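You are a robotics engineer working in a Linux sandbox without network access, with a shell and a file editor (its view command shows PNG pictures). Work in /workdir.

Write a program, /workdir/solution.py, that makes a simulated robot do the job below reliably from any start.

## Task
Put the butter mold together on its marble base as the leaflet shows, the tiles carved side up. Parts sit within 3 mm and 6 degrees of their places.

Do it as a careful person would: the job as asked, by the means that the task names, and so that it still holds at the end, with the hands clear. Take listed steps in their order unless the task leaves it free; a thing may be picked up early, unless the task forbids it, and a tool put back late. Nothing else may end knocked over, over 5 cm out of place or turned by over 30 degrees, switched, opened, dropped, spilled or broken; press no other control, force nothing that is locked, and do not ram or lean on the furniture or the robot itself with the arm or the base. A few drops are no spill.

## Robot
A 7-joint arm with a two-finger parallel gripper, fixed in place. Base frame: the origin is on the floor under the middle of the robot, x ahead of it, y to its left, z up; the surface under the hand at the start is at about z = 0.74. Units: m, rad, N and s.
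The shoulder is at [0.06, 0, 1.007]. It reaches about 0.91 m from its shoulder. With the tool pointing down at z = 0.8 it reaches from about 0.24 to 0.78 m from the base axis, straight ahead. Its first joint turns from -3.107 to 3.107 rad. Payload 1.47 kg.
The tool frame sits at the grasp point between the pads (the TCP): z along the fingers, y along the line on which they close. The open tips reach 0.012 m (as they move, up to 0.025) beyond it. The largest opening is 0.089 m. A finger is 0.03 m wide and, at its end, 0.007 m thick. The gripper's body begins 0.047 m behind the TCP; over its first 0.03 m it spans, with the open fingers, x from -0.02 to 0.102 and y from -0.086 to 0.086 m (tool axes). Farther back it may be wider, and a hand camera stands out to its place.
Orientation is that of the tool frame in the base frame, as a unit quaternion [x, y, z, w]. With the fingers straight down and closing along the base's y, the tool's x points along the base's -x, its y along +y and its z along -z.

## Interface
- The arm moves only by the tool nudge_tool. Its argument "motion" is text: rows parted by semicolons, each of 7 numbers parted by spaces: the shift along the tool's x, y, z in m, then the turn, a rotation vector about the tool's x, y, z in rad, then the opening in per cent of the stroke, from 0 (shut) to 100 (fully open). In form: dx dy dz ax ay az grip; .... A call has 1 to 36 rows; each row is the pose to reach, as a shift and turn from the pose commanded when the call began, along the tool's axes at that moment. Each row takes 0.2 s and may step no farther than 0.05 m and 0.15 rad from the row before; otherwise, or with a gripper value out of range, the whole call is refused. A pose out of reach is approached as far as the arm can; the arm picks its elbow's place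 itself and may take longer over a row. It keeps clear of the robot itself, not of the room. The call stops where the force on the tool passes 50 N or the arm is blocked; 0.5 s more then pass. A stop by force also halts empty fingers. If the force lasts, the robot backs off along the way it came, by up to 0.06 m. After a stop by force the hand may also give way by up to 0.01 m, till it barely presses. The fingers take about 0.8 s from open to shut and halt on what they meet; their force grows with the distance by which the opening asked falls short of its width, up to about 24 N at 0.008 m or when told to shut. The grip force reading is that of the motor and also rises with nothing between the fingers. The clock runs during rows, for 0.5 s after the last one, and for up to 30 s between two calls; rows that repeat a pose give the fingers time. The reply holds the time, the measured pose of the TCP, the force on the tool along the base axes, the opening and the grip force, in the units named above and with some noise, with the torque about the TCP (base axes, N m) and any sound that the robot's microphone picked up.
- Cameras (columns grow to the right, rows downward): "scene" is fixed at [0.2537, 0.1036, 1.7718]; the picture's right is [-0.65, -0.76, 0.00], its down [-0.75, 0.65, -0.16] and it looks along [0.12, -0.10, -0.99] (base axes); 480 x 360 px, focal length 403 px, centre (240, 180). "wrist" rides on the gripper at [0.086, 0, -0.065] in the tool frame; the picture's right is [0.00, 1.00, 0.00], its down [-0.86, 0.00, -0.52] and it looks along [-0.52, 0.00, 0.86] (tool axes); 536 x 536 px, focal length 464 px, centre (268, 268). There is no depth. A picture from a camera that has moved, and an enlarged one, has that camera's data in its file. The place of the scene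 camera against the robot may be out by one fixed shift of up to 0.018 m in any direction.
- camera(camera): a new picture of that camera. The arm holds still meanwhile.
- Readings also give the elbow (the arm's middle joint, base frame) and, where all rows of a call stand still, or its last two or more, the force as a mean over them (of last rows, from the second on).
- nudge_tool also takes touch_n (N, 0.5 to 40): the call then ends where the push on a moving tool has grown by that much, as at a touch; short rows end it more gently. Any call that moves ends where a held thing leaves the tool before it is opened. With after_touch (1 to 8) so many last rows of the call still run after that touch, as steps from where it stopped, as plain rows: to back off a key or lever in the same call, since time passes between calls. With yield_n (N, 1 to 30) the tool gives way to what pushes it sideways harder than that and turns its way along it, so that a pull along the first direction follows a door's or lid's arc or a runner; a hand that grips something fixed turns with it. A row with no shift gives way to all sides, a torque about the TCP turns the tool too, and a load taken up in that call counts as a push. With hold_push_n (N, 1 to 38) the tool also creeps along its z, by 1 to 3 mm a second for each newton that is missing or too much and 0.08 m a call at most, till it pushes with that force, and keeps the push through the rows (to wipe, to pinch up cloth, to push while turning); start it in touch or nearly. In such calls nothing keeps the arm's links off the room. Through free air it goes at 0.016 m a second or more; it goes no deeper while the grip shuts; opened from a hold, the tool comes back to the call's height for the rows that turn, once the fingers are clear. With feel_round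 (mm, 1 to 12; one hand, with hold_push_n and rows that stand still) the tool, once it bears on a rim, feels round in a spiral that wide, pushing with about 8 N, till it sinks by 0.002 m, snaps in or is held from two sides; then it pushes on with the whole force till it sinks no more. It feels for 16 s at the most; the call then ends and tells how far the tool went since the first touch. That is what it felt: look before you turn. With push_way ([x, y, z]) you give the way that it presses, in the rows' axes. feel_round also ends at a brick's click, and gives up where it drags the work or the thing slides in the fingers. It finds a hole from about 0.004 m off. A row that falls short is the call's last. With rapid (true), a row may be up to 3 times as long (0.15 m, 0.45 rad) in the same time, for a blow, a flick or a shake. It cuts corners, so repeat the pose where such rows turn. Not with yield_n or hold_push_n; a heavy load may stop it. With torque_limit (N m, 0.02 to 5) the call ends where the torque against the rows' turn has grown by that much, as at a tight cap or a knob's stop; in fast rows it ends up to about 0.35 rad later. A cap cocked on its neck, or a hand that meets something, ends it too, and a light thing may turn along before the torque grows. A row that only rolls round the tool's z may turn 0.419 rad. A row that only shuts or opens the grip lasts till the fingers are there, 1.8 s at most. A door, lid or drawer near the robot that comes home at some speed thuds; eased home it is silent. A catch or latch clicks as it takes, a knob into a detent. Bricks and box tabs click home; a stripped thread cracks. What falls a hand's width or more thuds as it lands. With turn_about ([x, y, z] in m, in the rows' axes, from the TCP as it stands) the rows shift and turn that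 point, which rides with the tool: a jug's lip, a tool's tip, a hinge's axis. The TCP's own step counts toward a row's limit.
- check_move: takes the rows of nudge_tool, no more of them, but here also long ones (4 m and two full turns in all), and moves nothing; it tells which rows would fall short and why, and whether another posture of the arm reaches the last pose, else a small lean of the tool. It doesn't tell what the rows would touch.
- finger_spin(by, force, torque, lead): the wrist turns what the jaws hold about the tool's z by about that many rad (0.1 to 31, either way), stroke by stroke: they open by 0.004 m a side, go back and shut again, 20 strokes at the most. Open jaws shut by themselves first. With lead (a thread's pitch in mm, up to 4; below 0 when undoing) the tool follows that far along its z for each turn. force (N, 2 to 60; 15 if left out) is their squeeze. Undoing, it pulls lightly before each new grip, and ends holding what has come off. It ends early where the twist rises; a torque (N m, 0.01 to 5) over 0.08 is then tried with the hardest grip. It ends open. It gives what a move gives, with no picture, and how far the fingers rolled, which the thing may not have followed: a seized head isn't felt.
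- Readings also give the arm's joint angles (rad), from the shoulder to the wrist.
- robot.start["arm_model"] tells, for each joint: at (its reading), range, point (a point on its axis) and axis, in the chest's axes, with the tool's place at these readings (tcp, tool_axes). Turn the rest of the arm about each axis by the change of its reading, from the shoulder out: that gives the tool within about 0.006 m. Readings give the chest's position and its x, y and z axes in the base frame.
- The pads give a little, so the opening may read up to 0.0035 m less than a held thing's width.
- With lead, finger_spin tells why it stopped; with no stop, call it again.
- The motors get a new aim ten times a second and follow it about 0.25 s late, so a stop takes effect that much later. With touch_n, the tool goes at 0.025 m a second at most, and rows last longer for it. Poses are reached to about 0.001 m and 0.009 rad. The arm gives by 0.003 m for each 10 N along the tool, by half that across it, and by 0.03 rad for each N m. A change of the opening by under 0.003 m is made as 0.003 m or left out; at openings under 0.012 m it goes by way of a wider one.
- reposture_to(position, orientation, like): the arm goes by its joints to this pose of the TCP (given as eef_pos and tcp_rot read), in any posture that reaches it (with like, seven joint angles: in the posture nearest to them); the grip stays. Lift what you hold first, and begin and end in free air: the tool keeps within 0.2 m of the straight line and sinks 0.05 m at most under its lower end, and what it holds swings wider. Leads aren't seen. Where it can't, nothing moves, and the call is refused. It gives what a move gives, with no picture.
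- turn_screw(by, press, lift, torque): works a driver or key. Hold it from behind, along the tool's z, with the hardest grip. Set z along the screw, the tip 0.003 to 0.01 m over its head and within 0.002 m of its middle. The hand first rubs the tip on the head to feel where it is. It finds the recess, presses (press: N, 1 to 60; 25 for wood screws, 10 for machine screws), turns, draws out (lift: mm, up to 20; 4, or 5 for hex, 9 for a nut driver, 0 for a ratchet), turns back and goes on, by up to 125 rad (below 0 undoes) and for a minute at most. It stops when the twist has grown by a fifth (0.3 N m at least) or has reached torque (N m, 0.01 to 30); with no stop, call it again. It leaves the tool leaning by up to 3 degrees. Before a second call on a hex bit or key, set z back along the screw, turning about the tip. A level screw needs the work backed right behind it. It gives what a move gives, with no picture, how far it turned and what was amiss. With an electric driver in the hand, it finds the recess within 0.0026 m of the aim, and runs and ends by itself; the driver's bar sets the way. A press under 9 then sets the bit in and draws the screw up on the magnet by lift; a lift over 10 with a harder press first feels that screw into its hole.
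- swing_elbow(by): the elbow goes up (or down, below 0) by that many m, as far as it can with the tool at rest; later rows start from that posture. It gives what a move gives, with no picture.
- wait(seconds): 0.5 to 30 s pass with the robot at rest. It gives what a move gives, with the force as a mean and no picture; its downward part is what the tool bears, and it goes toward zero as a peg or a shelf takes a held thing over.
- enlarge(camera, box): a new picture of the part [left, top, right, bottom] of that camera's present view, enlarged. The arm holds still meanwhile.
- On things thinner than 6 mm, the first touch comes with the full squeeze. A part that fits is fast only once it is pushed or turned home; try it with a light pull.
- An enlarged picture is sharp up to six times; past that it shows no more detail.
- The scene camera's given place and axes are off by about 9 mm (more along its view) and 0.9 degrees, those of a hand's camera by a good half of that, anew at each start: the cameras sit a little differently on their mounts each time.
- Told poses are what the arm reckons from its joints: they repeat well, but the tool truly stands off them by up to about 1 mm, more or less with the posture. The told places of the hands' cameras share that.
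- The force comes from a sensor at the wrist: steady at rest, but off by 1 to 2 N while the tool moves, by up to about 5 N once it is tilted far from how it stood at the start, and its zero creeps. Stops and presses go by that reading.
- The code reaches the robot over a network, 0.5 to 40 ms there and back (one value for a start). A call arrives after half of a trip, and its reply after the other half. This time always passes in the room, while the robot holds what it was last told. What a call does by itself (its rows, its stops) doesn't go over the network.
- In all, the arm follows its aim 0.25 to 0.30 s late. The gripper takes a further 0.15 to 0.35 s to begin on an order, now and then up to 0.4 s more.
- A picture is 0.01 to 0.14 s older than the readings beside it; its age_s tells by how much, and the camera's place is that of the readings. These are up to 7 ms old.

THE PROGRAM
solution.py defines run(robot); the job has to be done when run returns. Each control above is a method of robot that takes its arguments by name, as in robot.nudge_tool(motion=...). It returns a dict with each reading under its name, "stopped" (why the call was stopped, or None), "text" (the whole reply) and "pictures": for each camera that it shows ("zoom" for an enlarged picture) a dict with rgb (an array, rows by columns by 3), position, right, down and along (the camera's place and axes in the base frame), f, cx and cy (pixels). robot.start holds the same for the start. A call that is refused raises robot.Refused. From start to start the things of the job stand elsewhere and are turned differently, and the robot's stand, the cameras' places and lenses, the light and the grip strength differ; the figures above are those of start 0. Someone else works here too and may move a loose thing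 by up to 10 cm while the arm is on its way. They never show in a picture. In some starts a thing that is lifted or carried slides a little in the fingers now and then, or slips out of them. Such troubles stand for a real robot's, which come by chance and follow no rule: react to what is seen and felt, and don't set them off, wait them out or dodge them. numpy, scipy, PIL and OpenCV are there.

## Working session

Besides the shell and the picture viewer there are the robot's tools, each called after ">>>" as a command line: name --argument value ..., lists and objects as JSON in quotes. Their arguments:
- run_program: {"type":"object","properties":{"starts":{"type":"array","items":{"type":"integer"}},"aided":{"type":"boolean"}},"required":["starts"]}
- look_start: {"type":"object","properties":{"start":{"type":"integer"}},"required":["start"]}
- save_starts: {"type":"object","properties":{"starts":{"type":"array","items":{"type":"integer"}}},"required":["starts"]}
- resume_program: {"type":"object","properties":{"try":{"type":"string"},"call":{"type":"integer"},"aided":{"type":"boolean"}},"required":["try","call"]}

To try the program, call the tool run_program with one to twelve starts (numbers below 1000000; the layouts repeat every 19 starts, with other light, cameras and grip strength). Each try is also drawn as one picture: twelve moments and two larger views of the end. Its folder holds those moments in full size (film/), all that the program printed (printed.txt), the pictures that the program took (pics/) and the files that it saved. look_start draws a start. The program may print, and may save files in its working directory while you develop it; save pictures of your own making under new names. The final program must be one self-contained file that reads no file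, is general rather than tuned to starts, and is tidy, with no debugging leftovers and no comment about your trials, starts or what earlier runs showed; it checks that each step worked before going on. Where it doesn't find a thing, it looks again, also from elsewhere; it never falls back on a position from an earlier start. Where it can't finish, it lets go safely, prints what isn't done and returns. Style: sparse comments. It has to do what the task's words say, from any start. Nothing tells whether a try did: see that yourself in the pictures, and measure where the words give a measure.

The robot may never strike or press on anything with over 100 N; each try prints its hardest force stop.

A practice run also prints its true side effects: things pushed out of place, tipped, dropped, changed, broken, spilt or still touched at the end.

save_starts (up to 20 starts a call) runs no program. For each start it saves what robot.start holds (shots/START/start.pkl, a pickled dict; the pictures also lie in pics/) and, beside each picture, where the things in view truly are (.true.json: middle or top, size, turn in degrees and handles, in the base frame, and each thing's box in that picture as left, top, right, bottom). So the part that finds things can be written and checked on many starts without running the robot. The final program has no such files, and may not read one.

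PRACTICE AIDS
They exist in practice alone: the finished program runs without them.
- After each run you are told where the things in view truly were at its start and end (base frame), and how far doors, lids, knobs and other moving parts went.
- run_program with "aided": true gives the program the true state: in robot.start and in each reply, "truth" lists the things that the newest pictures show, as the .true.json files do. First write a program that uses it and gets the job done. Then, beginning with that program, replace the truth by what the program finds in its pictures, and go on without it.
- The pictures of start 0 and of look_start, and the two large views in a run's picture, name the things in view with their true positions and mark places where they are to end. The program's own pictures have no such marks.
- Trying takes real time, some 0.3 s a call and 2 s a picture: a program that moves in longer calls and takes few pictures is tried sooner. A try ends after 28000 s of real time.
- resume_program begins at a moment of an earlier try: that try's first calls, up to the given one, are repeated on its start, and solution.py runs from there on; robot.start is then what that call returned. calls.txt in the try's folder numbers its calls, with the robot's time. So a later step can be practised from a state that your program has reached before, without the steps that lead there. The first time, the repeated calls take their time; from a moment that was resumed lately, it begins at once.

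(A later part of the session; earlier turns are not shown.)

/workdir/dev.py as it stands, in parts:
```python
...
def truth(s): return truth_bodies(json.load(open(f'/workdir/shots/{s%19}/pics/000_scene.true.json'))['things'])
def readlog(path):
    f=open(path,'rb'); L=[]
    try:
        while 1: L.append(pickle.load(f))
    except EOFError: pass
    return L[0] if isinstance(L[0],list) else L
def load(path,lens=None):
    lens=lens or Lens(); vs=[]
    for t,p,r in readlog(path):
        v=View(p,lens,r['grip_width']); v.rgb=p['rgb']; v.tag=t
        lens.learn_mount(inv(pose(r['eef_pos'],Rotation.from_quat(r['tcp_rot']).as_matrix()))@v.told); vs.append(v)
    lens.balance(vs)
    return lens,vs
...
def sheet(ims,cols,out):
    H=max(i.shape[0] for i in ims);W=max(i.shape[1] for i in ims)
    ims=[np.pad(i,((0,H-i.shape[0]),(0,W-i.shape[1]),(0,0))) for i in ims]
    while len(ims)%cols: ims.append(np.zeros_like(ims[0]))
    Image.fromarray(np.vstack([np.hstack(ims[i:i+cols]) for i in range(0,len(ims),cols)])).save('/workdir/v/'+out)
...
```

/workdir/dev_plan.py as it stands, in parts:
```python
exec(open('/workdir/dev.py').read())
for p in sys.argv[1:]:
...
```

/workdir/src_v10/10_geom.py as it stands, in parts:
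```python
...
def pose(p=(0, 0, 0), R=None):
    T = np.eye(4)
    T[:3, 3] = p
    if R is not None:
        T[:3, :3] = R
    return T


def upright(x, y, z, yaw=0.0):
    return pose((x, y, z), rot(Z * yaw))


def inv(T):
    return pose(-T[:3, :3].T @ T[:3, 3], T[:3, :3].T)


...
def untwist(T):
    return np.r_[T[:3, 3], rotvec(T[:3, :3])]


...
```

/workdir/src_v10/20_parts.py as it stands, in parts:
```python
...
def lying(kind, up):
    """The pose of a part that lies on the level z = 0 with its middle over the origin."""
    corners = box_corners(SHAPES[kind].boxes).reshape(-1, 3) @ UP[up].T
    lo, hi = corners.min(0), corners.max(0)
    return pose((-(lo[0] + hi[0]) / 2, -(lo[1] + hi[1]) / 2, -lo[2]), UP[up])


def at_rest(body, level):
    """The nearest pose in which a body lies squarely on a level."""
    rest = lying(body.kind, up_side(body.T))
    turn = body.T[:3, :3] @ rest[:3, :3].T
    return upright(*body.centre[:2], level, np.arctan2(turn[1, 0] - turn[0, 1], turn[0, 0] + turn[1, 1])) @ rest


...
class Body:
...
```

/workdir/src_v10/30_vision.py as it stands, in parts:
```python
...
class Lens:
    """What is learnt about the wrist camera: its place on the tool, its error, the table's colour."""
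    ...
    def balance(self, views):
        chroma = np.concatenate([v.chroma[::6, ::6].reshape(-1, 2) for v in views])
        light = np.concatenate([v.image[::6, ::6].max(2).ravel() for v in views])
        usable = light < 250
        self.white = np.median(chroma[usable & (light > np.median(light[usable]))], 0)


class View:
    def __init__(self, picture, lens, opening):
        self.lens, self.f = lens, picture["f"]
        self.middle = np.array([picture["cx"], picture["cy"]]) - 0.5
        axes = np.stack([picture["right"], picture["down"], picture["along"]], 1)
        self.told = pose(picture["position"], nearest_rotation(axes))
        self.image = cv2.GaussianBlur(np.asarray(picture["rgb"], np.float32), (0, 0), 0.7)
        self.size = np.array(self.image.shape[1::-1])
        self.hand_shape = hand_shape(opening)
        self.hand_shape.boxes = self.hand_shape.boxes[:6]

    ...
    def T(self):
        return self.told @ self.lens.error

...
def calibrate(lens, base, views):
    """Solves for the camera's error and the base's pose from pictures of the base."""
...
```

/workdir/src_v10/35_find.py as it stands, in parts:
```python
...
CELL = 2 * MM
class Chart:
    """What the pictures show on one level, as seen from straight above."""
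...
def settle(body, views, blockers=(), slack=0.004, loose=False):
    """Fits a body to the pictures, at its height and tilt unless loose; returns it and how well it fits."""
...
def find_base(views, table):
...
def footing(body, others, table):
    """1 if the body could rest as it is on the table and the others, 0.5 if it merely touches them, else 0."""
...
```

>>> run_program --starts '[162,163,164,165,166,167,168,169,170,171]'

```text
start 162: the program ran to its end; ended at 508 s after 271 calls; force stops 0; side effects: none; picture: runs/040_start162/film.png
truly, at the start (base frame, m): marble mold base middle [0.425, -0.045, 0.758], turned -93.0 degrees; carved tile middle [0.675, 0.092, 0.748], turned 131.0 degrees; carved tile middle [0.469, -0.221, 0.748], turned 25.0 degrees; grooved side middle [0.496, 0.205, 0.764], turned -113.0 degrees; grooved side middle [0.286, -0.187, 0.764], turned 96.0 degrees; end board middle [0.493, -0.321, 0.769], turned -112.0 degrees; end board middle [0.478, -0.358, 0.769], turned -112.0 degrees; thin divider middle [0.463, -0.395, 0.769], turned -112.0 degrees; thin divider middle [0.448, -0.432, 0.769], turned -112.0 degrees; pinned clamp middle [0.405, -0.22, 0.755], turned 2.0 degrees; pinned clamp middle [0.526, -0.429, 0.755], turned 81.0 degrees; triple presser middle [0.288, -0.438, 0.769], turned 51.0 degrees; leaflet middle [0.709, -0.226, 0.873], turned -94.0 degrees
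truly, at the end (base frame, m): marble mold base middle [0.425, -0.045, 0.758], turned -93.0 degrees; grooved side middle [0.453, -0.046, 0.786], turned -93.0 degrees; grooved side middle [0.397, -0.043, 0.786], turned 87.0 degrees; end board middle [0.429, 0.028, 0.786], turned -93.0 degrees; end board middle [0.421, -0.117, 0.786], turned -93.0 degrees; thin divider middle [0.427, -0.021, 0.786], turned -93.0 degrees; thin divider middle [0.424, -0.068, 0.786], turned -93.0 degrees; pinned clamp middle [0.42, -0.133, 0.807], turned -93.0 degrees; pinned clamp middle [0.43, 0.045, 0.807], turned 87.0 degrees; triple presser middle [0.425, -0.045, 0.804], turned 87.0 degrees; leaflet middle [0.709, -0.227, 0.873], turned -94.0 degrees
truly, parts that move: red mailer right inner wall turns from 90 (shut) to 0 (open) degrees: 0 at the start, 0 to 0 on the way, 0 at the end; red mailer right lid wing turns from 90 (shut) to 0 (open) degrees: 0 at the start, 0 to 0 on the way, 0 at the end

start 163: the program ran to its end; ended at 458 s after 247 calls; force stops 0; side effects: none; picture: runs/040_start163/film.png
truly, at the start (base frame, m): marble mold base middle [0.438, 0.38, 0.758], turned -42.0 degrees; carved tile middle [0.259, 0.661, 0.748], turned -48.0 degrees; carved tile middle [0.488, 0.511, 0.748], turned 85.0 degrees; carved tile middle [0.331, 0.236, 0.748], turned 27.0 degrees; grooved side middle [0.362, 0.568, 0.764], turned 50.0 degrees; grooved side middle [0.196, 0.459, 0.764], turned 140.0 degrees; end board middle [0.605, 0.249, 0.769], turned -45.0 degrees; end board middle [0.633, 0.221, 0.769], turned -45.0 degrees; thin divider middle [0.662, 0.192, 0.769], turned -45.0 degrees; thin divider middle [0.69, 0.164, 0.769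], turned -45.0 degrees; pinned clamp middle [0.582, 0.447, 0.755], turned 159.0 degrees; pinned clamp middle [0.468, 0.155, 0.755], turned 152.0 degrees; triple presser middle [0.571, 0.11, 0.769], turned 114.0 degrees
truly, at the end (base frame, m): marble mold base middle [0.438, 0.38, 0.758], turned -42.0 degrees; grooved side middle [0.457, 0.4, 0.786], turned -42.0 degrees; grooved side middle [0.419, 0.359, 0.786], turned 138.0 degrees; end board middle [0.384, 0.429, 0.786], turned -42.0 degrees; end board middle [0.491, 0.331, 0.786], turned -42.0 degrees; thin divider middle [0.421, 0.396, 0.786], turned -42.0 degrees; thin divider middle [0.455, 0.364, 0.786], turned -42.0 degrees; pinned clamp middle [0.372, 0.44, 0.807], turned 137.0 degrees; pinned clamp middle [0.503, 0.32, 0.807], turned 138.0 degrees; triple presser middle [0.438, 0.38, 0.804], turned 138.0 degrees; leaflet middle [0.699, 0.577, 0.873], turned -39.0 degrees; slotted holder middle [0.676, 0.178, 0.748], turned -45.0 degrees
truly, parts that move: red mailer right inner wall turns from 90 (shut) to 0 (open) degrees: 0 at the start, 0 to 0 on the way, 0 at the end; red mailer right wall top turns from 90 (shut) to 0 (open) degrees: 0 at the start, 0 to 0 on the way, 0 at the end

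start 164: the program ran to its end; ended at 487 s after 252 calls; force stops 0; side effects: none; picture: runs/040_start164/film.png
truly, at the start (base frame, m): marble mold base middle [0.407, 0.451, 0.758], turned -117.0 degrees; carved tile middle [0.248, 0.502, 0.748], turned 130.0 degrees; carved tile middle [0.344, 0.654, 0.748], turned 169.0 degrees; carved tile middle [0.294, 0.775, 0.748], turned -51.0 degrees; grooved side middle [0.269, 0.318, 0.764], turned 122.0 degrees; grooved side middle [0.107, 0.543, 0.764], turned 167.0 degrees; end board middle [0.557, 0.338, 0.769], turned -53.0 degrees; end board middle [0.581, 0.306, 0.769], turned -53.0 degrees; thin divider middle [0.605, 0.274, 0.769], turned -53.0 degrees; thin divider middle [0.629, 0.242, 0.769], turned -53.0 degrees; pinned clamp middle [0.608, 0.415, 0.755], turned -9.0 degrees; pinned clamp middle [0.614, 0.172, 0.758], turned 140.0 degrees; triple presser middle [0.448, 0.185, 0.769], turned 21.0 degrees
truly, at the end (base frame, m): marble mold base middle [0.407, 0.451, 0.758], turned -117.0 degrees; carved tile middle [0.407, 0.451, 0.767], turned -117.0 degrees; carved tile middle [0.429, 0.493, 0.767], turned -117.0 degrees; grooved side middle [0.432, 0.438, 0.786], turned -117.0 degrees; grooved side middle [0.383, 0.464, 0.786], turned 63.0 degrees; end board middle [0.44, 0.516, 0.786], turned 63.0 degrees; end board middle [0.373, 0.387, 0.786], turned 62.0 degrees; thin divider middle [0.418, 0.472, 0.786], turned 62.0 degrees; thin divider middle [0.396, 0.431, 0.786], turned 62.0 degrees; pinned clamp middle [0.449, 0.53, 0.807], turned 62.0 degrees; pinned clamp middle [0.366, 0.372, 0.807], turned -117.0 degrees; triple presser middle [0.407, 0.452, 0.804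], turned 63.0 degrees; leaflet middle [0.611, 0.626, 0.873], turned -45.0 degrees; slotted holder middle [0.617, 0.258, 0.748], turned -53.0 degrees
truly, parts that move: red mailer right lid wing turns from 90 (shut) to 0 (open) degrees: 0 at the start, 0 to 0 on the way, 0 at the end

start 165: the program ran to its end; ended at 444 s after 246 calls; force stops 0; side effects: none; picture: runs/040_start165/film.png
truly, at the start (base frame, m): marble mold base middle [0.497, 0.027, 0.758], turned -95.0 degrees; carved tile middle [0.614, 0.14, 0.748], turned 107.0 degrees; carved tile middle [0.425, 0.268, 0.748], turned 19.0 degrees; carved tile middle [0.576, 0.234, 0.748], turned 133.0 degrees; grooved side middle [0.312, 0.232, 0.764], turned 70.0 degrees; grooved side middle [0.319, 0.024, 0.764], turned 107.0 degrees; end board middle [0.481, -0.165, 0.769], turned -94.0 degrees; end board middle [0.478, -0.205, 0.769], turned -94.0 degrees; thin divider middle [0.476, -0.245, 0.769], turned -94.0 degrees; thin divider middle [0.473, -0.285, 0.769], turned -94.0 degrees; pinned clamp middle [0.372, -0.118, 0.755], turned 70.0 degrees; pinned clamp middle [0.375, -0.383, 0.755], turned -76.0 degrees; triple presser middle [0.353, -0.227, 0.769], turned 96.0 degrees; thyme box middle [0.449, 0.505, 0.749], turned 175.0 degrees
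truly, at the end (base frame, m): marble mold base middle [0.497, 0.027, 0.758], turned -95.0 degrees; grooved side middle [0.524, 0.025, 0.786], turned -95.0 degrees; grooved side middle [0.469, 0.029, 0.786], turned 85.0 degrees; end board middle [0.503, 0.099, 0.786], turned -95.0 degrees; end board middle [0.491, -0.045, 0.786], turned -95.0 degrees; thin divider middle [0.499, 0.05, 0.786], turned -95.0 degrees; thin divider middle [0.495, 0.003, 0.786], turned -95.0 degrees; pinned clamp middle [0.505, 0.116, 0.807], turned 85.0 degrees; pinned clamp middle [0.489, -0.062, 0.807], turned -95.0 degrees; triple presser middle [0.497, 0.026, 0.804], turned 85.0 degrees; leaflet middle [0.782, -0.066, 0.873], turned -83.0 degrees; slotted holder middle [0.474, -0.266, 0.748], turned -94.0 degrees

start 166: the program ran to its end; ended at 479 s after 242 calls; force stops 0; side effects: none; picture: runs/040_start166/film.png
truly, at the start (base frame, m): marble mold base middle [0.465, -0.052, 0.758], turned -80.0 degrees; carved tile middle [0.597, -0.129, 0.748], turned -29.0 degrees; carved tile middle [0.584, 0.103, 0.748], turned 84.0 degrees; carved tile middle [0.52, 0.17, 0.748], turned -168.0 degrees; grooved side middle [0.428, 0.215, 0.764], turned 90.0 degrees; grooved side middle [0.327, 0.088, 0.764], turned 82.0 degrees; end board middle [0.508, -0.233, 0.769], turned -95.0 degrees; end board middle [0.504, -0.273, 0.769], turned -95.0 degrees; thin divider middle [0.501, -0.313, 0.769], turned -95.0 degrees; thin divider middle [0.497, -0.352, 0.769], turned -95.0 degrees; pinned clamp middle [0.621, -0.319, 0.755], turned 112.0 degrees; pinned clamp middle [0.709, -0.332, 0.755], turned 157.0 degrees; triple presser middle [0.354, -0.301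, 0.769], turned 144.0 degrees; slotted holder middle [0.499, -0.332, 0.748], turned -95.0 degrees
truly, at the end (base frame, m): marble mold base middle [0.466, -0.052, 0.758], turned -80.0 degrees; grooved side middle [0.493, -0.047, 0.786], turned -80.0 degrees; grooved side middle [0.438, -0.057, 0.786], turned 99.0 degrees; end board middle [0.454, 0.019, 0.786], turned -80.0 degrees; end board middle [0.478, -0.124, 0.786], turned -80.0 degrees; thin divider middle [0.47, -0.075, 0.786], turned -80.0 degrees; thin divider middle [0.462, -0.029, 0.786], turned -80.0 degrees; pinned clamp middle [0.48, -0.14, 0.807], turned 99.0 degrees; pinned clamp middle [0.451, 0.036, 0.807], turned -80.0 degrees; triple presser middle [0.466, -0.053, 0.804], turned 100.0 degrees; leaflet middle [0.798, -0.038, 0.873], turned -97.0 degrees; slotted holder middle [0.499, -0.332, 0.748], turned -95.0 degrees

start 167: the program ran to its end; ended at 936 s after 414 calls; force stops 0; side effects: none; picture: runs/040_start167/film.png
truly, at the start (base frame, m): marble mold base middle [0.322, 0.4, 0.758], turned -49.0 degrees; carved tile middle [0.212, 0.603, 0.748], turned 11.0 degrees; carved tile middle [0.21, 0.304, 0.748], turned -161.0 degrees; carved tile middle [0.275, 0.795, 0.748], turned -9.0 degrees; grooved side middle [0.067, 0.468, 0.764], turned -27.0 degrees; grooved side middle [0.342, 0.579, 0.764], turned -52.0 degrees; end board middle [0.512, 0.292, 0.769], turned -32.0 degrees; end board middle [0.546, 0.271, 0.769], turned -32.0 degrees; thin divider middle [0.58, 0.25, 0.769], turned -32.0 degrees; thin divider middle [0.613, 0.228, 0.769], turned -32.0 degrees; pinned clamp middle [0.507, 0.063, 0.755], turned -127.0 degrees; pinned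 clamp middle [0.498, 0.191, 0.755], turned -160.0 degrees; triple presser middle [0.417, 0.15, 0.769], turned -23.0 degrees
truly, at the end (base frame, m): marble mold base middle [0.322, 0.4, 0.758], turned -49.0 degrees; grooved side middle [0.301, 0.382, 0.786], turned 131.0 degrees; grooved side middle [0.342, 0.419, 0.786], turned -49.0 degrees; end board middle [0.273, 0.455, 0.786], turned -48.0 degrees; end board middle [0.369, 0.346, 0.786], turned -49.0 degrees; thin divider middle [0.306, 0.418, 0.786], turned -48.0 degrees; thin divider middle [0.337, 0.383, 0.786], turned -48.0 degrees; pinned clamp middle [0.263, 0.467, 0.807], turned 131.0 degrees; pinned clamp middle [0.38, 0.334, 0.807], turned 131.0 degrees; triple presser middle [0.321, 0.4, 0.804], turned 131.0 degrees; leaflet middle [0.537, 0.605, 0.873], turned -41.0 degrees; slotted holder middle [0.598, 0.239, 0.748], turned -33.0 degrees
truly, parts that move: red mailer right inner wall turns from 90 (shut) to 0 (open) degrees: 0 at the start, 0 to 0 on the way, 0 at the end; red mailer right wall top turns from 90 (shut) to 0 (open) degrees: 0 at the start, 0 to 0 on the way, 0 at the end

start 168: the program ran to its end; ended at 430 s after 221 calls; force stops 0; side effects: none; picture: runs/040_start168/film.png
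truly, at the start (base frame, m): marble mold base middle [0.412, 0.45, 0.758], turned -127.0 degrees; carved tile middle [0.259, 0.728, 0.748], turned -151.0 degrees; carved tile middle [0.359, 0.591, 0.748], turned -103.0 degrees; carved tile middle [0.261, 0.532, 0.748], turned -51.0 degrees; grooved side middle [0.185, 0.526, 0.764], turned 139.0 degrees; grooved side middle [0.301, 0.305, 0.764], turned 128.0 degrees; end board middle [0.52, 0.266, 0.769], turned -62.0 degrees; end board middle [0.538, 0.231, 0.769], turned -62.0 degrees; thin divider middle [0.557, 0.196, 0.769], turned -62.0 degrees; thin divider middle [0.576, 0.16, 0.769], turned -62.0 degrees; pinned clamp middle [0.661, 0.056, 0.755], turned -49.0 degrees; pinned clamp middle [0.677, 0.254, 0.755], turned -106.0 degrees; triple presser middle [0.491, 0.353, 0.769], turned 56.0 degrees; thyme box middle [0.031, 0.746, 0.749], turned -140.0 degrees
truly, at the end (base frame, m): marble mold base middle [0.412, 0.45, 0.758], turned -127.0 degrees; grooved side middle [0.39, 0.467, 0.786], turned 53.0 degrees; grooved side middle [0.434, 0.434, 0.786], turned -127.0 degrees; end board middle [0.455, 0.508, 0.786], turned 54.0 degrees; end board middle [0.369, 0.392, 0.786], turned 53.0 degrees; thin divider middle [0.426, 0.469, 0.786], turned 54.0 degrees; thin divider middle [0.398, 0.431, 0.786], turned 54.0 degrees; pinned clamp middle [0.359, 0.38, 0.807], turned -127.0 degrees; pinned clamp middle [0.466, 0.522, 0.807], turned -127.0 degrees; triple presser middle [0.412, 0.451, 0.804], turned 54.0 degrees; leaflet middle [0.65, 0.59, 0.873], turned -52.0 degrees
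truly, parts that move: red mailer right inner wall turns from 90 (shut) to 0 (open) degrees: 0 at the start, 0 to 0 on the way, 0 at the end; red mailer right wall top turns from 90 (shut) to 0 (open) degrees: 0 at the start, 0 to 0 on the way, 0 at the end

start 169: the program ran to its end; ended at 540 s after 266 calls; force stops 0; side effects: none; picture: runs/040_start169/film.png
truly, at the start (base frame, m): marble mold base middle [0.333, 0.489, 0.758], turned -48.0 degrees; carved tile middle [0.274, 0.764, 0.748], turned 169.0 degrees; carved tile middle [0.267, 0.403, 0.748], turned 120.0 degrees; carved tile middle [0.371, 0.641, 0.748], turned 140.0 degrees; grooved side middle [0.134, 0.751, 0.764], turned -34.0 degrees; grooved side middle [0.101, 0.519, 0.764], turned 108.0 degrees; end board middle [0.475, 0.318, 0.769], turned -40.0 degrees; end board middle [0.506, 0.292, 0.769], turned -40.0 degrees; thin divider middle [0.536, 0.267, 0.769], turned -40.0 degrees; thin divider middle [0.567, 0.241, 0.769], turned -40.0 degrees; pinned clamp middle [0.453, 0.581, 0.755], turned -128.0 degrees; pinned clamp middle [0.554, 0.455, 0.755], turned 35.0 degrees; triple presser middle [0.375, 0.223, 0.769], turned 76.0 degrees; slotted holder middle [0.552, 0.254, 0.748], turned -40.0 degrees
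truly, at the end (base frame, m): marble mold base middle [0.333, 0.489, 0.758], turned -48.0 degrees; grooved side middle [0.354, 0.507, 0.786], turned -48.0 degrees; grooved side middle [0.313, 0.47, 0.786], turned 132.0 degrees; end board middle [0.284, 0.542, 0.786], turned -48.0 degrees; end board middle [0.382, 0.435, 0.786], turned -48.0 degrees; thin divider middle [0.349, 0.471, 0.786], turned -48.0 degrees; thin divider middle [0.317, 0.506, 0.786], turned -48.0 degrees; pinned clamp middle [0.273, 0.555, 0.807], turned 133.0 degrees; pinned clamp middle [0.393, 0.422, 0.807], turned -48.0 degrees; triple presser middle [0.333, 0.488, 0.804], turned 132.0 degrees; leaflet middle [0.555, 0.716, 0.873], turned -47.0 degrees
truly, parts that move: red mailer right inner wall turns from 90 (shut) to 0 (open) degrees: 0 at the start, 0 to 0 on the way, 0 at the end; red mailer right back ear turns from 90 (shut) to 0 (open) degrees: 0 at the start, 0 to 0 on the way, 0 at the end

start 170: the program ran to its end; ended at 573 s after 272 calls; force stops 0; side effects: none; picture: runs/040_start170/film.png
truly, at the start (base frame, m): marble mold base middle [0.311, 0.38, 0.758], turned -46.0 degrees; carved tile middle [0.377, 0.575, 0.748], turned -136.0 degrees; carved tile middle [0.351, 0.649, 0.748], turned -71.0 degrees; carved tile middle [0.435, 0.455, 0.748], turned 67.0 degrees; grooved side middle [0.168, 0.712, 0.764], turned 123.0 degrees; grooved side middle [0.117, 0.576, 0.764], turned -37.0 degrees; end board middle [0.567, 0.388, 0.769], turned -32.0 degrees; end board middle [0.601, 0.368, 0.769], turned -32.0 degrees; thin divider middle [0.635, 0.347, 0.769], turned -32.0 degrees; thin divider middle [0.669, 0.326, 0.769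], turned -32.0 degrees; pinned clamp middle [0.51, 0.264, 0.755], turned 144.0 degrees; pinned clamp middle [0.444, 0.215, 0.755], turned -84.0 degrees; triple presser middle [0.581, 0.149, 0.769], turned -166.0 degrees
truly, at the end (base frame, m): marble mold base middle [0.311, 0.379, 0.758], turned -46.0 degrees; grooved side middle [0.33, 0.399, 0.786], turned -46.0 degrees; grooved side middle [0.291, 0.36, 0.786], turned 134.0 degrees; end board middle [0.26, 0.432, 0.786], turned -46.0 degrees; end board middle [0.361, 0.328, 0.786], turned -46.0 degrees; thin divider middle [0.294, 0.396, 0.786], turned -46.0 degrees; thin divider middle [0.327, 0.363, 0.786], turned -46.0 degrees; pinned clamp middle [0.248, 0.443, 0.807], turned 134.0 degrees; pinned clamp middle [0.372, 0.316, 0.807], turned -46.0 degrees; triple presser middle [0.31, 0.38, 0.804], turned -46.0 degrees; leaflet middle [0.622, 0.641, 0.873], turned -49.0 degrees; slotted holder middle [0.651, 0.337, 0.748], turned -32.0 degrees
truly, parts that move: red mailer right inner wall turns from 90 (shut) to 0 (open) degrees: 0 at the start, 0 to 0 on the way, 0 at the end; red mailer right wall top turns from 90 (shut) to 0 (open) degrees: 0 at the start, 0 to 0 on the way, 0 at the end

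start 171: the program ran to its end; ended at 435 s after 234 calls; force stops 0; side effects: none; picture: runs/040_start171/film.png
truly, at the start (base frame, m): marble mold base middle [0.471, 0.005, 0.758], turned -94.0 degrees; carved tile middle [0.552, -0.173, 0.748], turned 75.0 degrees; carved tile middle [0.481, 0.208, 0.748], turned 116.0 degrees; carved tile middle [0.63, -0.015, 0.748], turned 13.0 degrees; grooved side middle [0.368, 0.326, 0.764], turned -80.0 degrees; grooved side middle [0.304, 0.261, 0.764], turned 84.0 degrees; end board middle [0.448, -0.19, 0.769], turned -112.0 degrees; end board middle [0.434, -0.227, 0.769], turned -112.0 degrees; thin divider middle [0.419, -0.264, 0.769], turned -112.0 degrees; thin divider middle [0.404, -0.301, 0.769], turned -112.0 degrees; pinned clamp middle [0.359, -0.06, 0.755], turned -175.0 degrees; triple presser middle [0.305, 0.037, 0.769], turned 95.0 degrees; leaflet middle [0.776, 0.037, 0.873], turned -92.0 degrees
truly, at the end (base frame, m): marble mold base middle [0.471, 0.005, 0.758], turned -94.0 degrees; grooved side middle [0.499, 0.003, 0.786], turned -94.0 degrees; grooved side middle [0.444, 0.006, 0.786], turned 86.0 degrees; end board middle [0.467, -0.068, 0.786], turned -94.0 degrees; end board middle [0.476, 0.077, 0.786], turned -93.0 degrees; thin divider middle [0.47, -0.019, 0.786], turned -94.0 degrees; thin divider middle [0.473, 0.028, 0.786], turned -94.0 degrees; pinned clamp middle [0.477, 0.093, 0.807], turned 87.0 degrees; pinned clamp middle [0.466, -0.084, 0.807], turned -94.0 degrees; triple presser middle [0.472, 0.004, 0.804], turned 86.0 degrees; leaflet middle [0.776, 0.037, 0.873], turned -92.0 degrees; slotted holder middle [0.412, -0.283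, 0.748], turned -112.0 degrees
```

```bash
cd /workdir && head -c 600 runs/040_start167/calls.txt; echo; for s in 162 163 164 165 166 167 168 169 170 171; do echo "$s printed:[$(cat runs/040_start$s/printed.txt)] pics $(ls runs/040_start$s/pics/*wrist.png | wc -l) $(grep -ci 'left the tool' runs/040_start$s/calls.txt)"; done; grep -i -o "stopped.*" runs/040_start*/calls.txt | cut -c1-110 | sed 's/row [0-9]*//; s/[0-9.]* N//' | sort | uniq -c | sort -rn | head -30; python3 - <<'EOF'
import glob,json,re,numpy as np,cv2
from PIL import Image
exec(open('/workdir/dev.py').read())
ims=[]
for s in range(162,172):
    base=[b for b in truth(s) if b.kind=='base'][0]
    fs=sorted(glob.glob('runs/040_start%d/pics/*_wrist.json'%s))
    best=None
    # last pictures in which the tiles show from above: take the reddest rectified view after the first side is in
    for f in fs[len(fs)//3:]:
        c=json.load(open(f)); T=pose(c['position'],np.stack([c['right'],c['down'],c['along']],1))
        K=np.array([[c['f'],0,c['cx']-.5],[0,c['f'],c['cy']-.5],[0,0,1]])
        M=base.T@np.array([[0.0004,0,-0.08],[0,-0.0004,0.032],[0,0,0.035],[0,0,1]])
        H=K@inv(T)[:3]@M
        im=cv2.warpPerspective(np.asarray(Image.open(f[:-4]+'png').convert('RGB')),H,(400,160),flags=cv2.INTER_LINEAR|cv2.WARP_INVERSE_MAP)
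        if np.linalg.norm(T[:3,3]-base.centre)>0.3: continue
        x=im.astype(float)+3; red=(x[...,0]/x[...,1]>1.6)&(x[...,0]>45)
        sc=min(red[35:125,a:a+90].mean() for a in (38,155,272))
        if fs.index(f)>len(fs)-6: continue
        if best is None or sc>best[0]: best=sc,im,f
    im=np.clip(best[1]*(150/np.percentile(best[1][35:125,38:362,0],80)),0,255).astype(np.uint8)
    cv2.putText(im,'%d %s'%(s,best[2].split('/')[-1][:3]),(4,16),0,.55,(255,255,0),2); ims.append(im)
sheet(ims,3,'a.png')
EOF
```

```text
1 1.9 s nudge_tool
2 5.1 s nudge_tool
3 8.4 s nudge_tool
4 8.4 s camera
5 10.2 s nudge_tool
6 10.2 s camera
7 12.0 s nudge_tool
8 12.0 s camera
9 13.8 s nudge_tool
10 13.8 s camera
11 15.5 s nudge_tool
12 15.5 s camera
13 17.3 s nudge_tool
14 17.3 s camera
15 19.1 s nudge_tool
16 19.1 s camera
17 20.8 s nudge_tool
18 20.8 s camera
19 22.6 s nudge_tool
20 22.6 s camera
21 28.9 s nudge_tool
22 29.9 s nudge_tool
23 32.0 s reposture_to
24 33.1 s nudge_tool
25 33.1 s camera
26 36.1 s nudge_tool
27 36.1 s camera
28 39.2 s nudge_tool
29 39.3 s camera
30 42.0 s nudge_tool
31 42.0 s camera
32 44.8 s nu
162 printed:[] pics 102 0
163 printed:[] pics 89 0
164 printed:[] pics 87 0
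165 printed:[] pics 94 0
166 printed:[] pics 87 0
167 printed:[] pics 152 0
168 printed:[] pics 83 0
169 printed:[] pics 100 0
170 printed:[] pics 101 0
171 printed:[] pics 85 0
```

View /workdir/v/a.png

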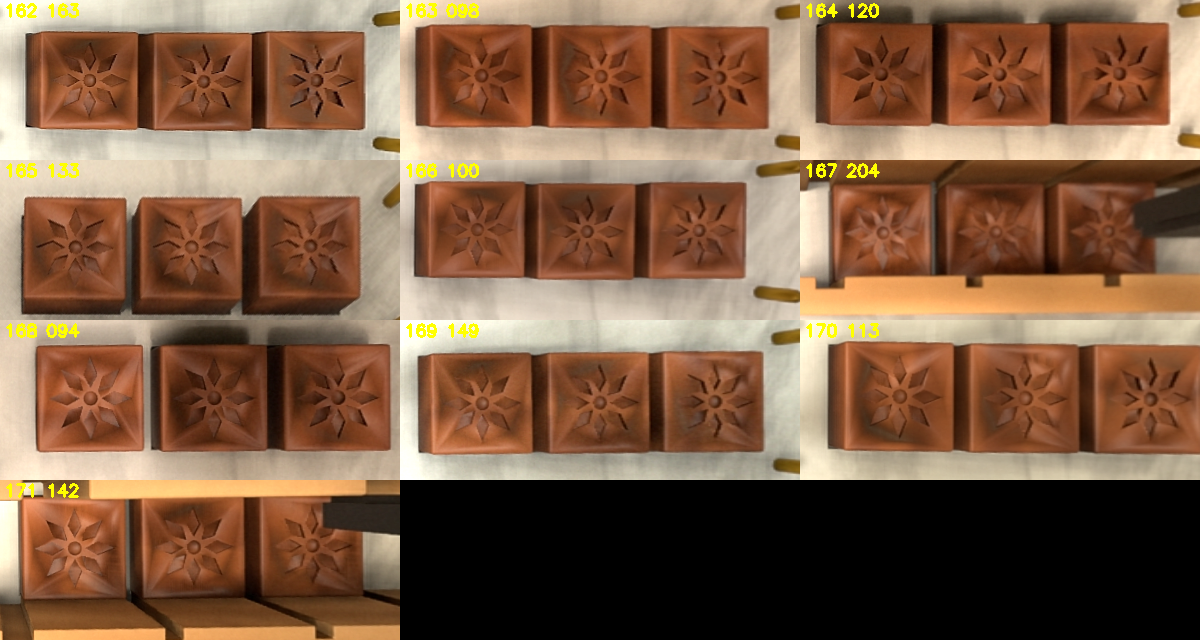

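View /workdir/runs/040_start167/film.png

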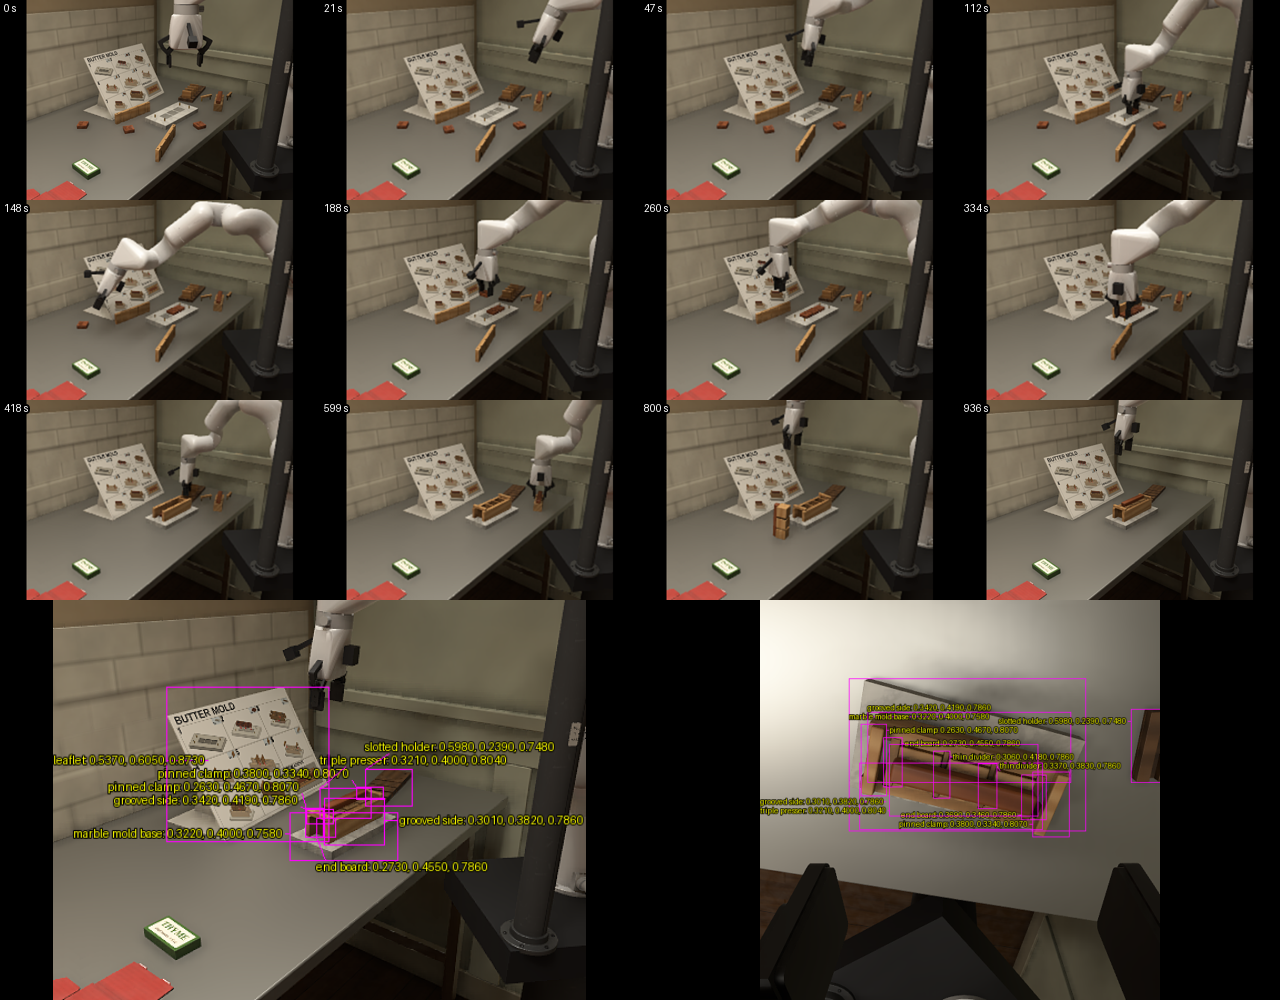

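```bash
cd /workdir && cat > /tmp/slips.py <<'EOF'
exec(open('/workdir/dev.py').read())
run=sys.argv[1]; ims=[]
for s in map(int,sys.argv[2:]):
    fs=sorted(glob.glob('runs/%s_start%d/pics/*_wrist.png'%(run,s)))[1:]
    I=[np.asarray(Image.open(f).convert('RGB')) for f in fs]
    G=np.array([cv2.resize(i,(67,67),interpolation=cv2.INTER_AREA).mean(2) for i in I])
    fing=G[:14].max(0)<60
    fing=cv2.erode(fing.astype(np.uint8),np.ones((3,3),np.uint8))>0
    op=[(g[fing]<65).mean()>0.97 for g in G]
    i=0; out=[]
    while i<len(op):
        j=i
        while j<len(op) and op[j]: j+=1
        if j-i>=3 and i>10:
            out.append((i,j-i))
            for k in (i-2,i-1,i,j if j<len(I) else j-1):
                im=np.clip(cv2.resize(I[k],(200,200),interpolation=cv2.INTER_AREA)*1.15,0,255).astype(np.uint8)
                cv2.putText(im,'%d:%d%s'%(s,k,' n%d'%(j-i) if k==i else ''),(3,14),0,.5,(255,255,0),2); ims.append(im)
        i=max(j,i+1)
    print(s,len(I),out)
sheet(ims,8,'a.png')
EOF
python3 /tmp/slips.py 040 162 163 164 165 166 167 168 169 170 171
```

```text
162 101 [(27, 4), (43, 3)]
163 88 [(79, 3)]
164 86 []
165 93 [(42, 3)]
166 86 [(66, 4)]
167 151 [(37, 4), (49, 4), (64, 3), (89, 3), (93, 3), (103, 4), (109, 4), (117, 21), (147, 4)]
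168 82 []
169 99 [(18, 4), (67, 3)]
170 100 [(42, 4), (81, 4), (90, 3)]
171 84 []
```

View /workdir/v/a.png

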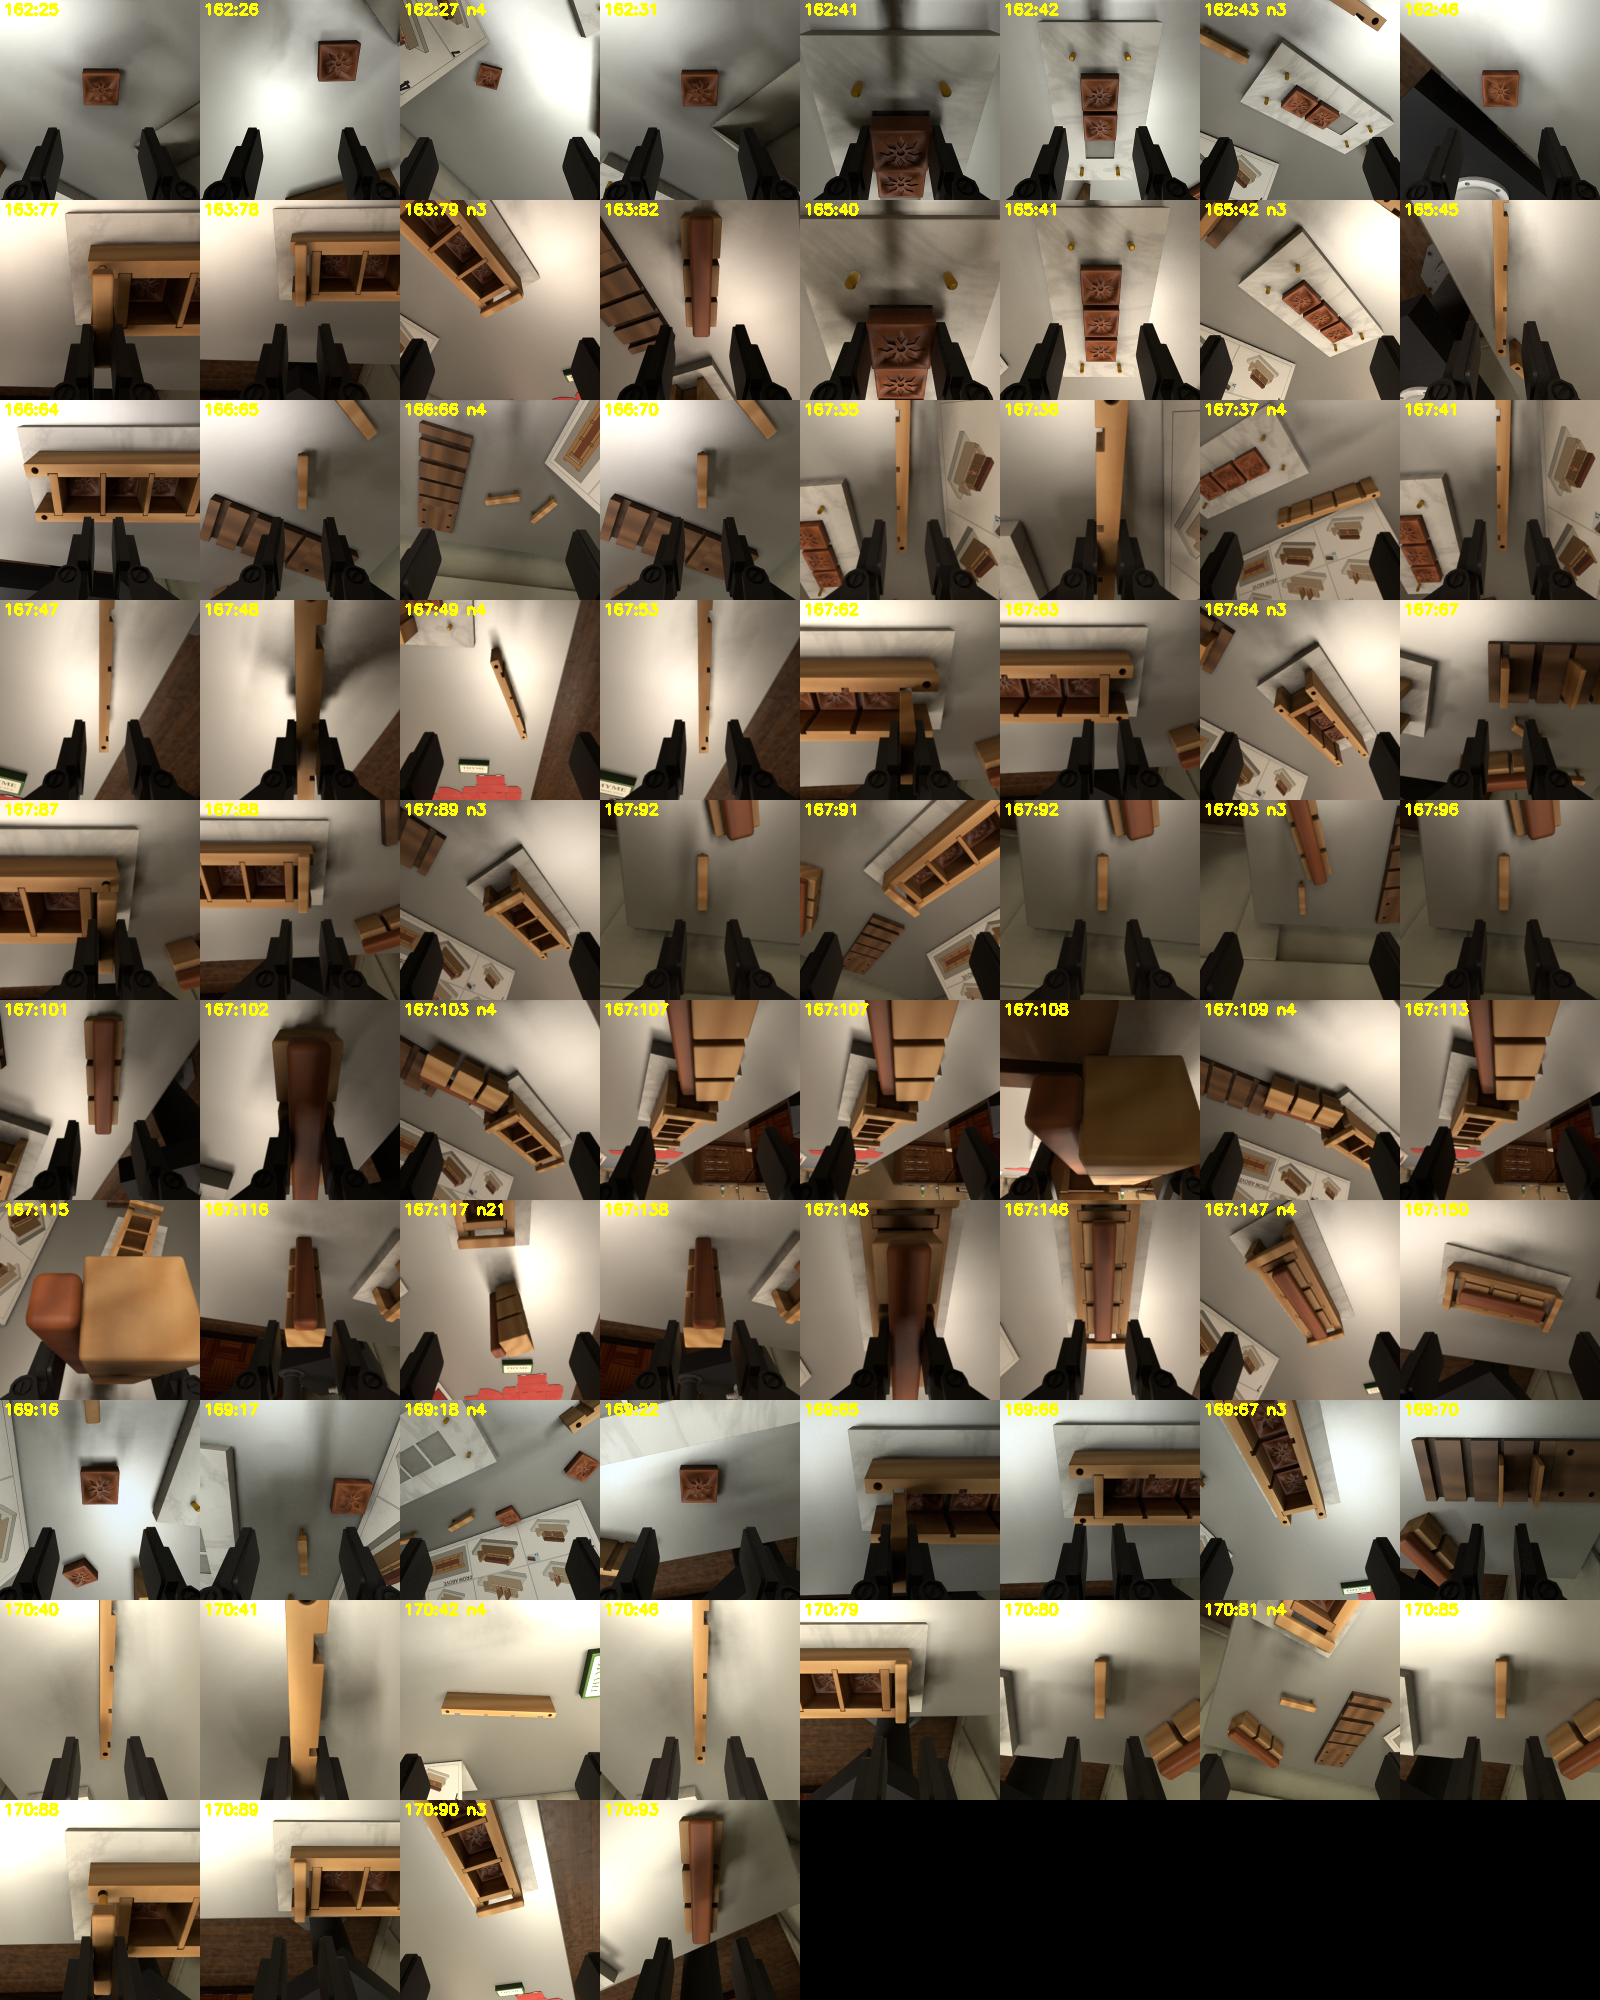

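```bash
cd /workdir && grep -l "presser.* [+-]x +z" runs/*/notes.txt; for f in $(grep -l "presser.* [+-]x +z" runs/*/notes.txt | tail -4); do echo == $f; grep -A5 -m1 "presser.* [+-]x +z" $f | cut -c1-150; done
cat > /tmp/pr.py <<'EOF'
exec(open('/workdir/dev.py').read())
fs=sorted(glob.glob('runs/040_start167/pics/*_wrist.png'))[1:]
lens=Lens(); L=readlog('runs/039_start262/log.pkl'); lens.mount=L[-1][0]['mount']
def view(i,w=0.0889):
    c=json.load(open(fs[i][:-3]+'json')); c['rgb']=np.asarray(Image.open(fs[i]).convert('RGB')); v=View(c,lens,w); v.rgb=c['rgb']; return v
vs=[view(i) for i in range(16)]; lens.balance(vs[:5])
base=find_base(vs[:5],0.74); print(calibrate(lens,base,vs),untwist(lens.error)*1000); table=base.T[2,3]
hs=[view(i) for i in range(117,121)]; one=view(116,0.038)
ch=Chart(hs,table+0.138,base.centre,0.3); cells=np.argwhere(cv2.erode((ch.wood>0.5).astype(np.uint8)*(ch.count>=3),np.ones((9,9),np.uint8)))[:,::-1]*CELL+ch.corner
p=np.median(cells,0); print(p)
opts=[]
for yaw in np.arange(24)*np.pi/12:
    b=Body('presser',upright(*p,table,yaw)@lying('presser','+x'))
    opts.append(settle(b,hs,[],0.012))
b,q=max(opts,key=lambda r:r[1]); print('tight',q,b.T[2,:3])
l,q=settle(b,hs,[],0,True); print('loose',q,l.T[2,:3], footing(l,[],table))
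flat=Body('presser',at_rest(l,table))
for name,vv in (('hunt',hs),('one',[one])):
    for loose in (False,True):
        r,q=settle(flat,vv,[],0.007,loose); print(name,loose,round(q,2),np.round(r.T[2,:3],3)*100,untwist(inv(l.T)@r.T)*1000)
print('sure',settle(l,[one],[],0.007)[1])
EOF
python3 /tmp/pr.py
```

```text
runs/019_start45/notes.txt
runs/019_start46/notes.txt
runs/019_start54/notes.txt
runs/031_start132/notes.txt
== runs/019_start45/notes.txt
[123] presser [548.8 238.5 810. ] seat None cost 3.5 lean -15 > 75 +x +z w22 t 839.2
[124]   seen [-1.1  1.  -6.6  1.1  6.2 -0.3] 0.66
[124] presser [543.6 234.3 809. ] seat None cost 3.1 lean -30 > 60 +x +z w22 t 847.2
[125]   seen [-1.5 -0.1 -1.2 -2.2 63.2 -1.4] 0.91
[126]   pinch 22.1 [-1.  -0.1 -0.2 -0.3 -1.   0.7] 0.78 62
[126]   elbow [-0.3  0.6  0.5  1.7  0.7  1.3 -2.2] [ 0.1  0.5  0.   1.7  0.9  1.5 -2.2]
== runs/019_start46/notes.txt
[130] presser [479.  200.  809.7] seat None cost 3.7 lean -15 > 75 +x +z w22 t 929.0
[131]   seen [ -2.7   0.1  -6.6 -11.5  71.   -0.6] 0.92
[131] presser [472.3 199.6 809. ] seat None cost 3.2 lean -26 > 60 +x +z w22 t 938.0
[132]   seen [ 0.1  0.  -0.1  0.4 -0.  -0.8] 0.94
[133]   pinch 22.0 [-2.8 -0.6  0.  -2.3  1.9  0.4] 0.78 183
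[134]   set down True [0.2 0.2 0.9] [-1.1  0.3  1.1]
== runs/019_start54/notes.txt
[100] presser [272.5 539.7 809.7] seat None cost 3.5 lean -15 > 75 +x +z w22 t 593.1
[101]   seen [-2.9 -0.9 -8.5 -4.8 70.2 -3.2] 0.91
[101] presser [271.7 531.1 808.8] seat None cost 3.0 lean -26 > 60 +x +z w22 t 601.5
[102]   seen [ 0.1 -0.3  0.2 -0.3 -0.2  0.9] 0.97
[102]   approach stopped stopped in row 11: the force on the tool changed by as much  [0.5 0.9 0. ] [ -4.5 -12.9  94. ]
[102] presser [271.4 531.2 809. ] seat None cost 3.5 lean -11 > 75 +x +z w22 t 609.9
== runs/031_start132/notes.txt
[139] presser [170.1 561.  810. ] seat 0 cost 2.0 lean 75 > -15 +x +z w22 t 945.2
[140]   seen [-0.5  0.3  8.7  4.6  0.   0.3] 0.41
[140]   hunt presser 0 [0.2 0.6 0.8]
[141]   elbow [ 0.8  0.6  0.5  1.2 -0.2  1.4  1.2] [1.1 0.6 0.  1.1 0.1 1.5 1.1] 
[143]   elbow [ 1.   0.1  0.6  2.  -0.2  1.  -2. ] [ 1.4  0.   0.2  1.9 -0.2  1.1 -2. ] 
[144]   hunt presser 1 [0.2 0.6 0.8]
True [-3.88  1.51 -7.34 -2.24 -2.01 -0.7 ]
[0.15 0.54]
tight 0.42532941092434495 [1.   0.   0.03]
loose 0.8657484812259325 [1.   0.   0.07] 1
hunt False 0.42 [100.    0.3   2.1] [  1.34   0.14   0.13   2.59 -49.38  -2.52]
hunt True 0.86 [99.8  0.   7. ] [ 0.    0.01  0.01  0.21 -0.18  0.04]
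one False 0.57 [100.   -0.    0.5] [  1.99   0.17  -0.11   2.63 -65.73   0.62]
one True 0.73 [99.8 -0.2  6.6] [-0.08  0.24 -0.06  5.73 -4.51  2.58]
sure 0.7286041406673545
```

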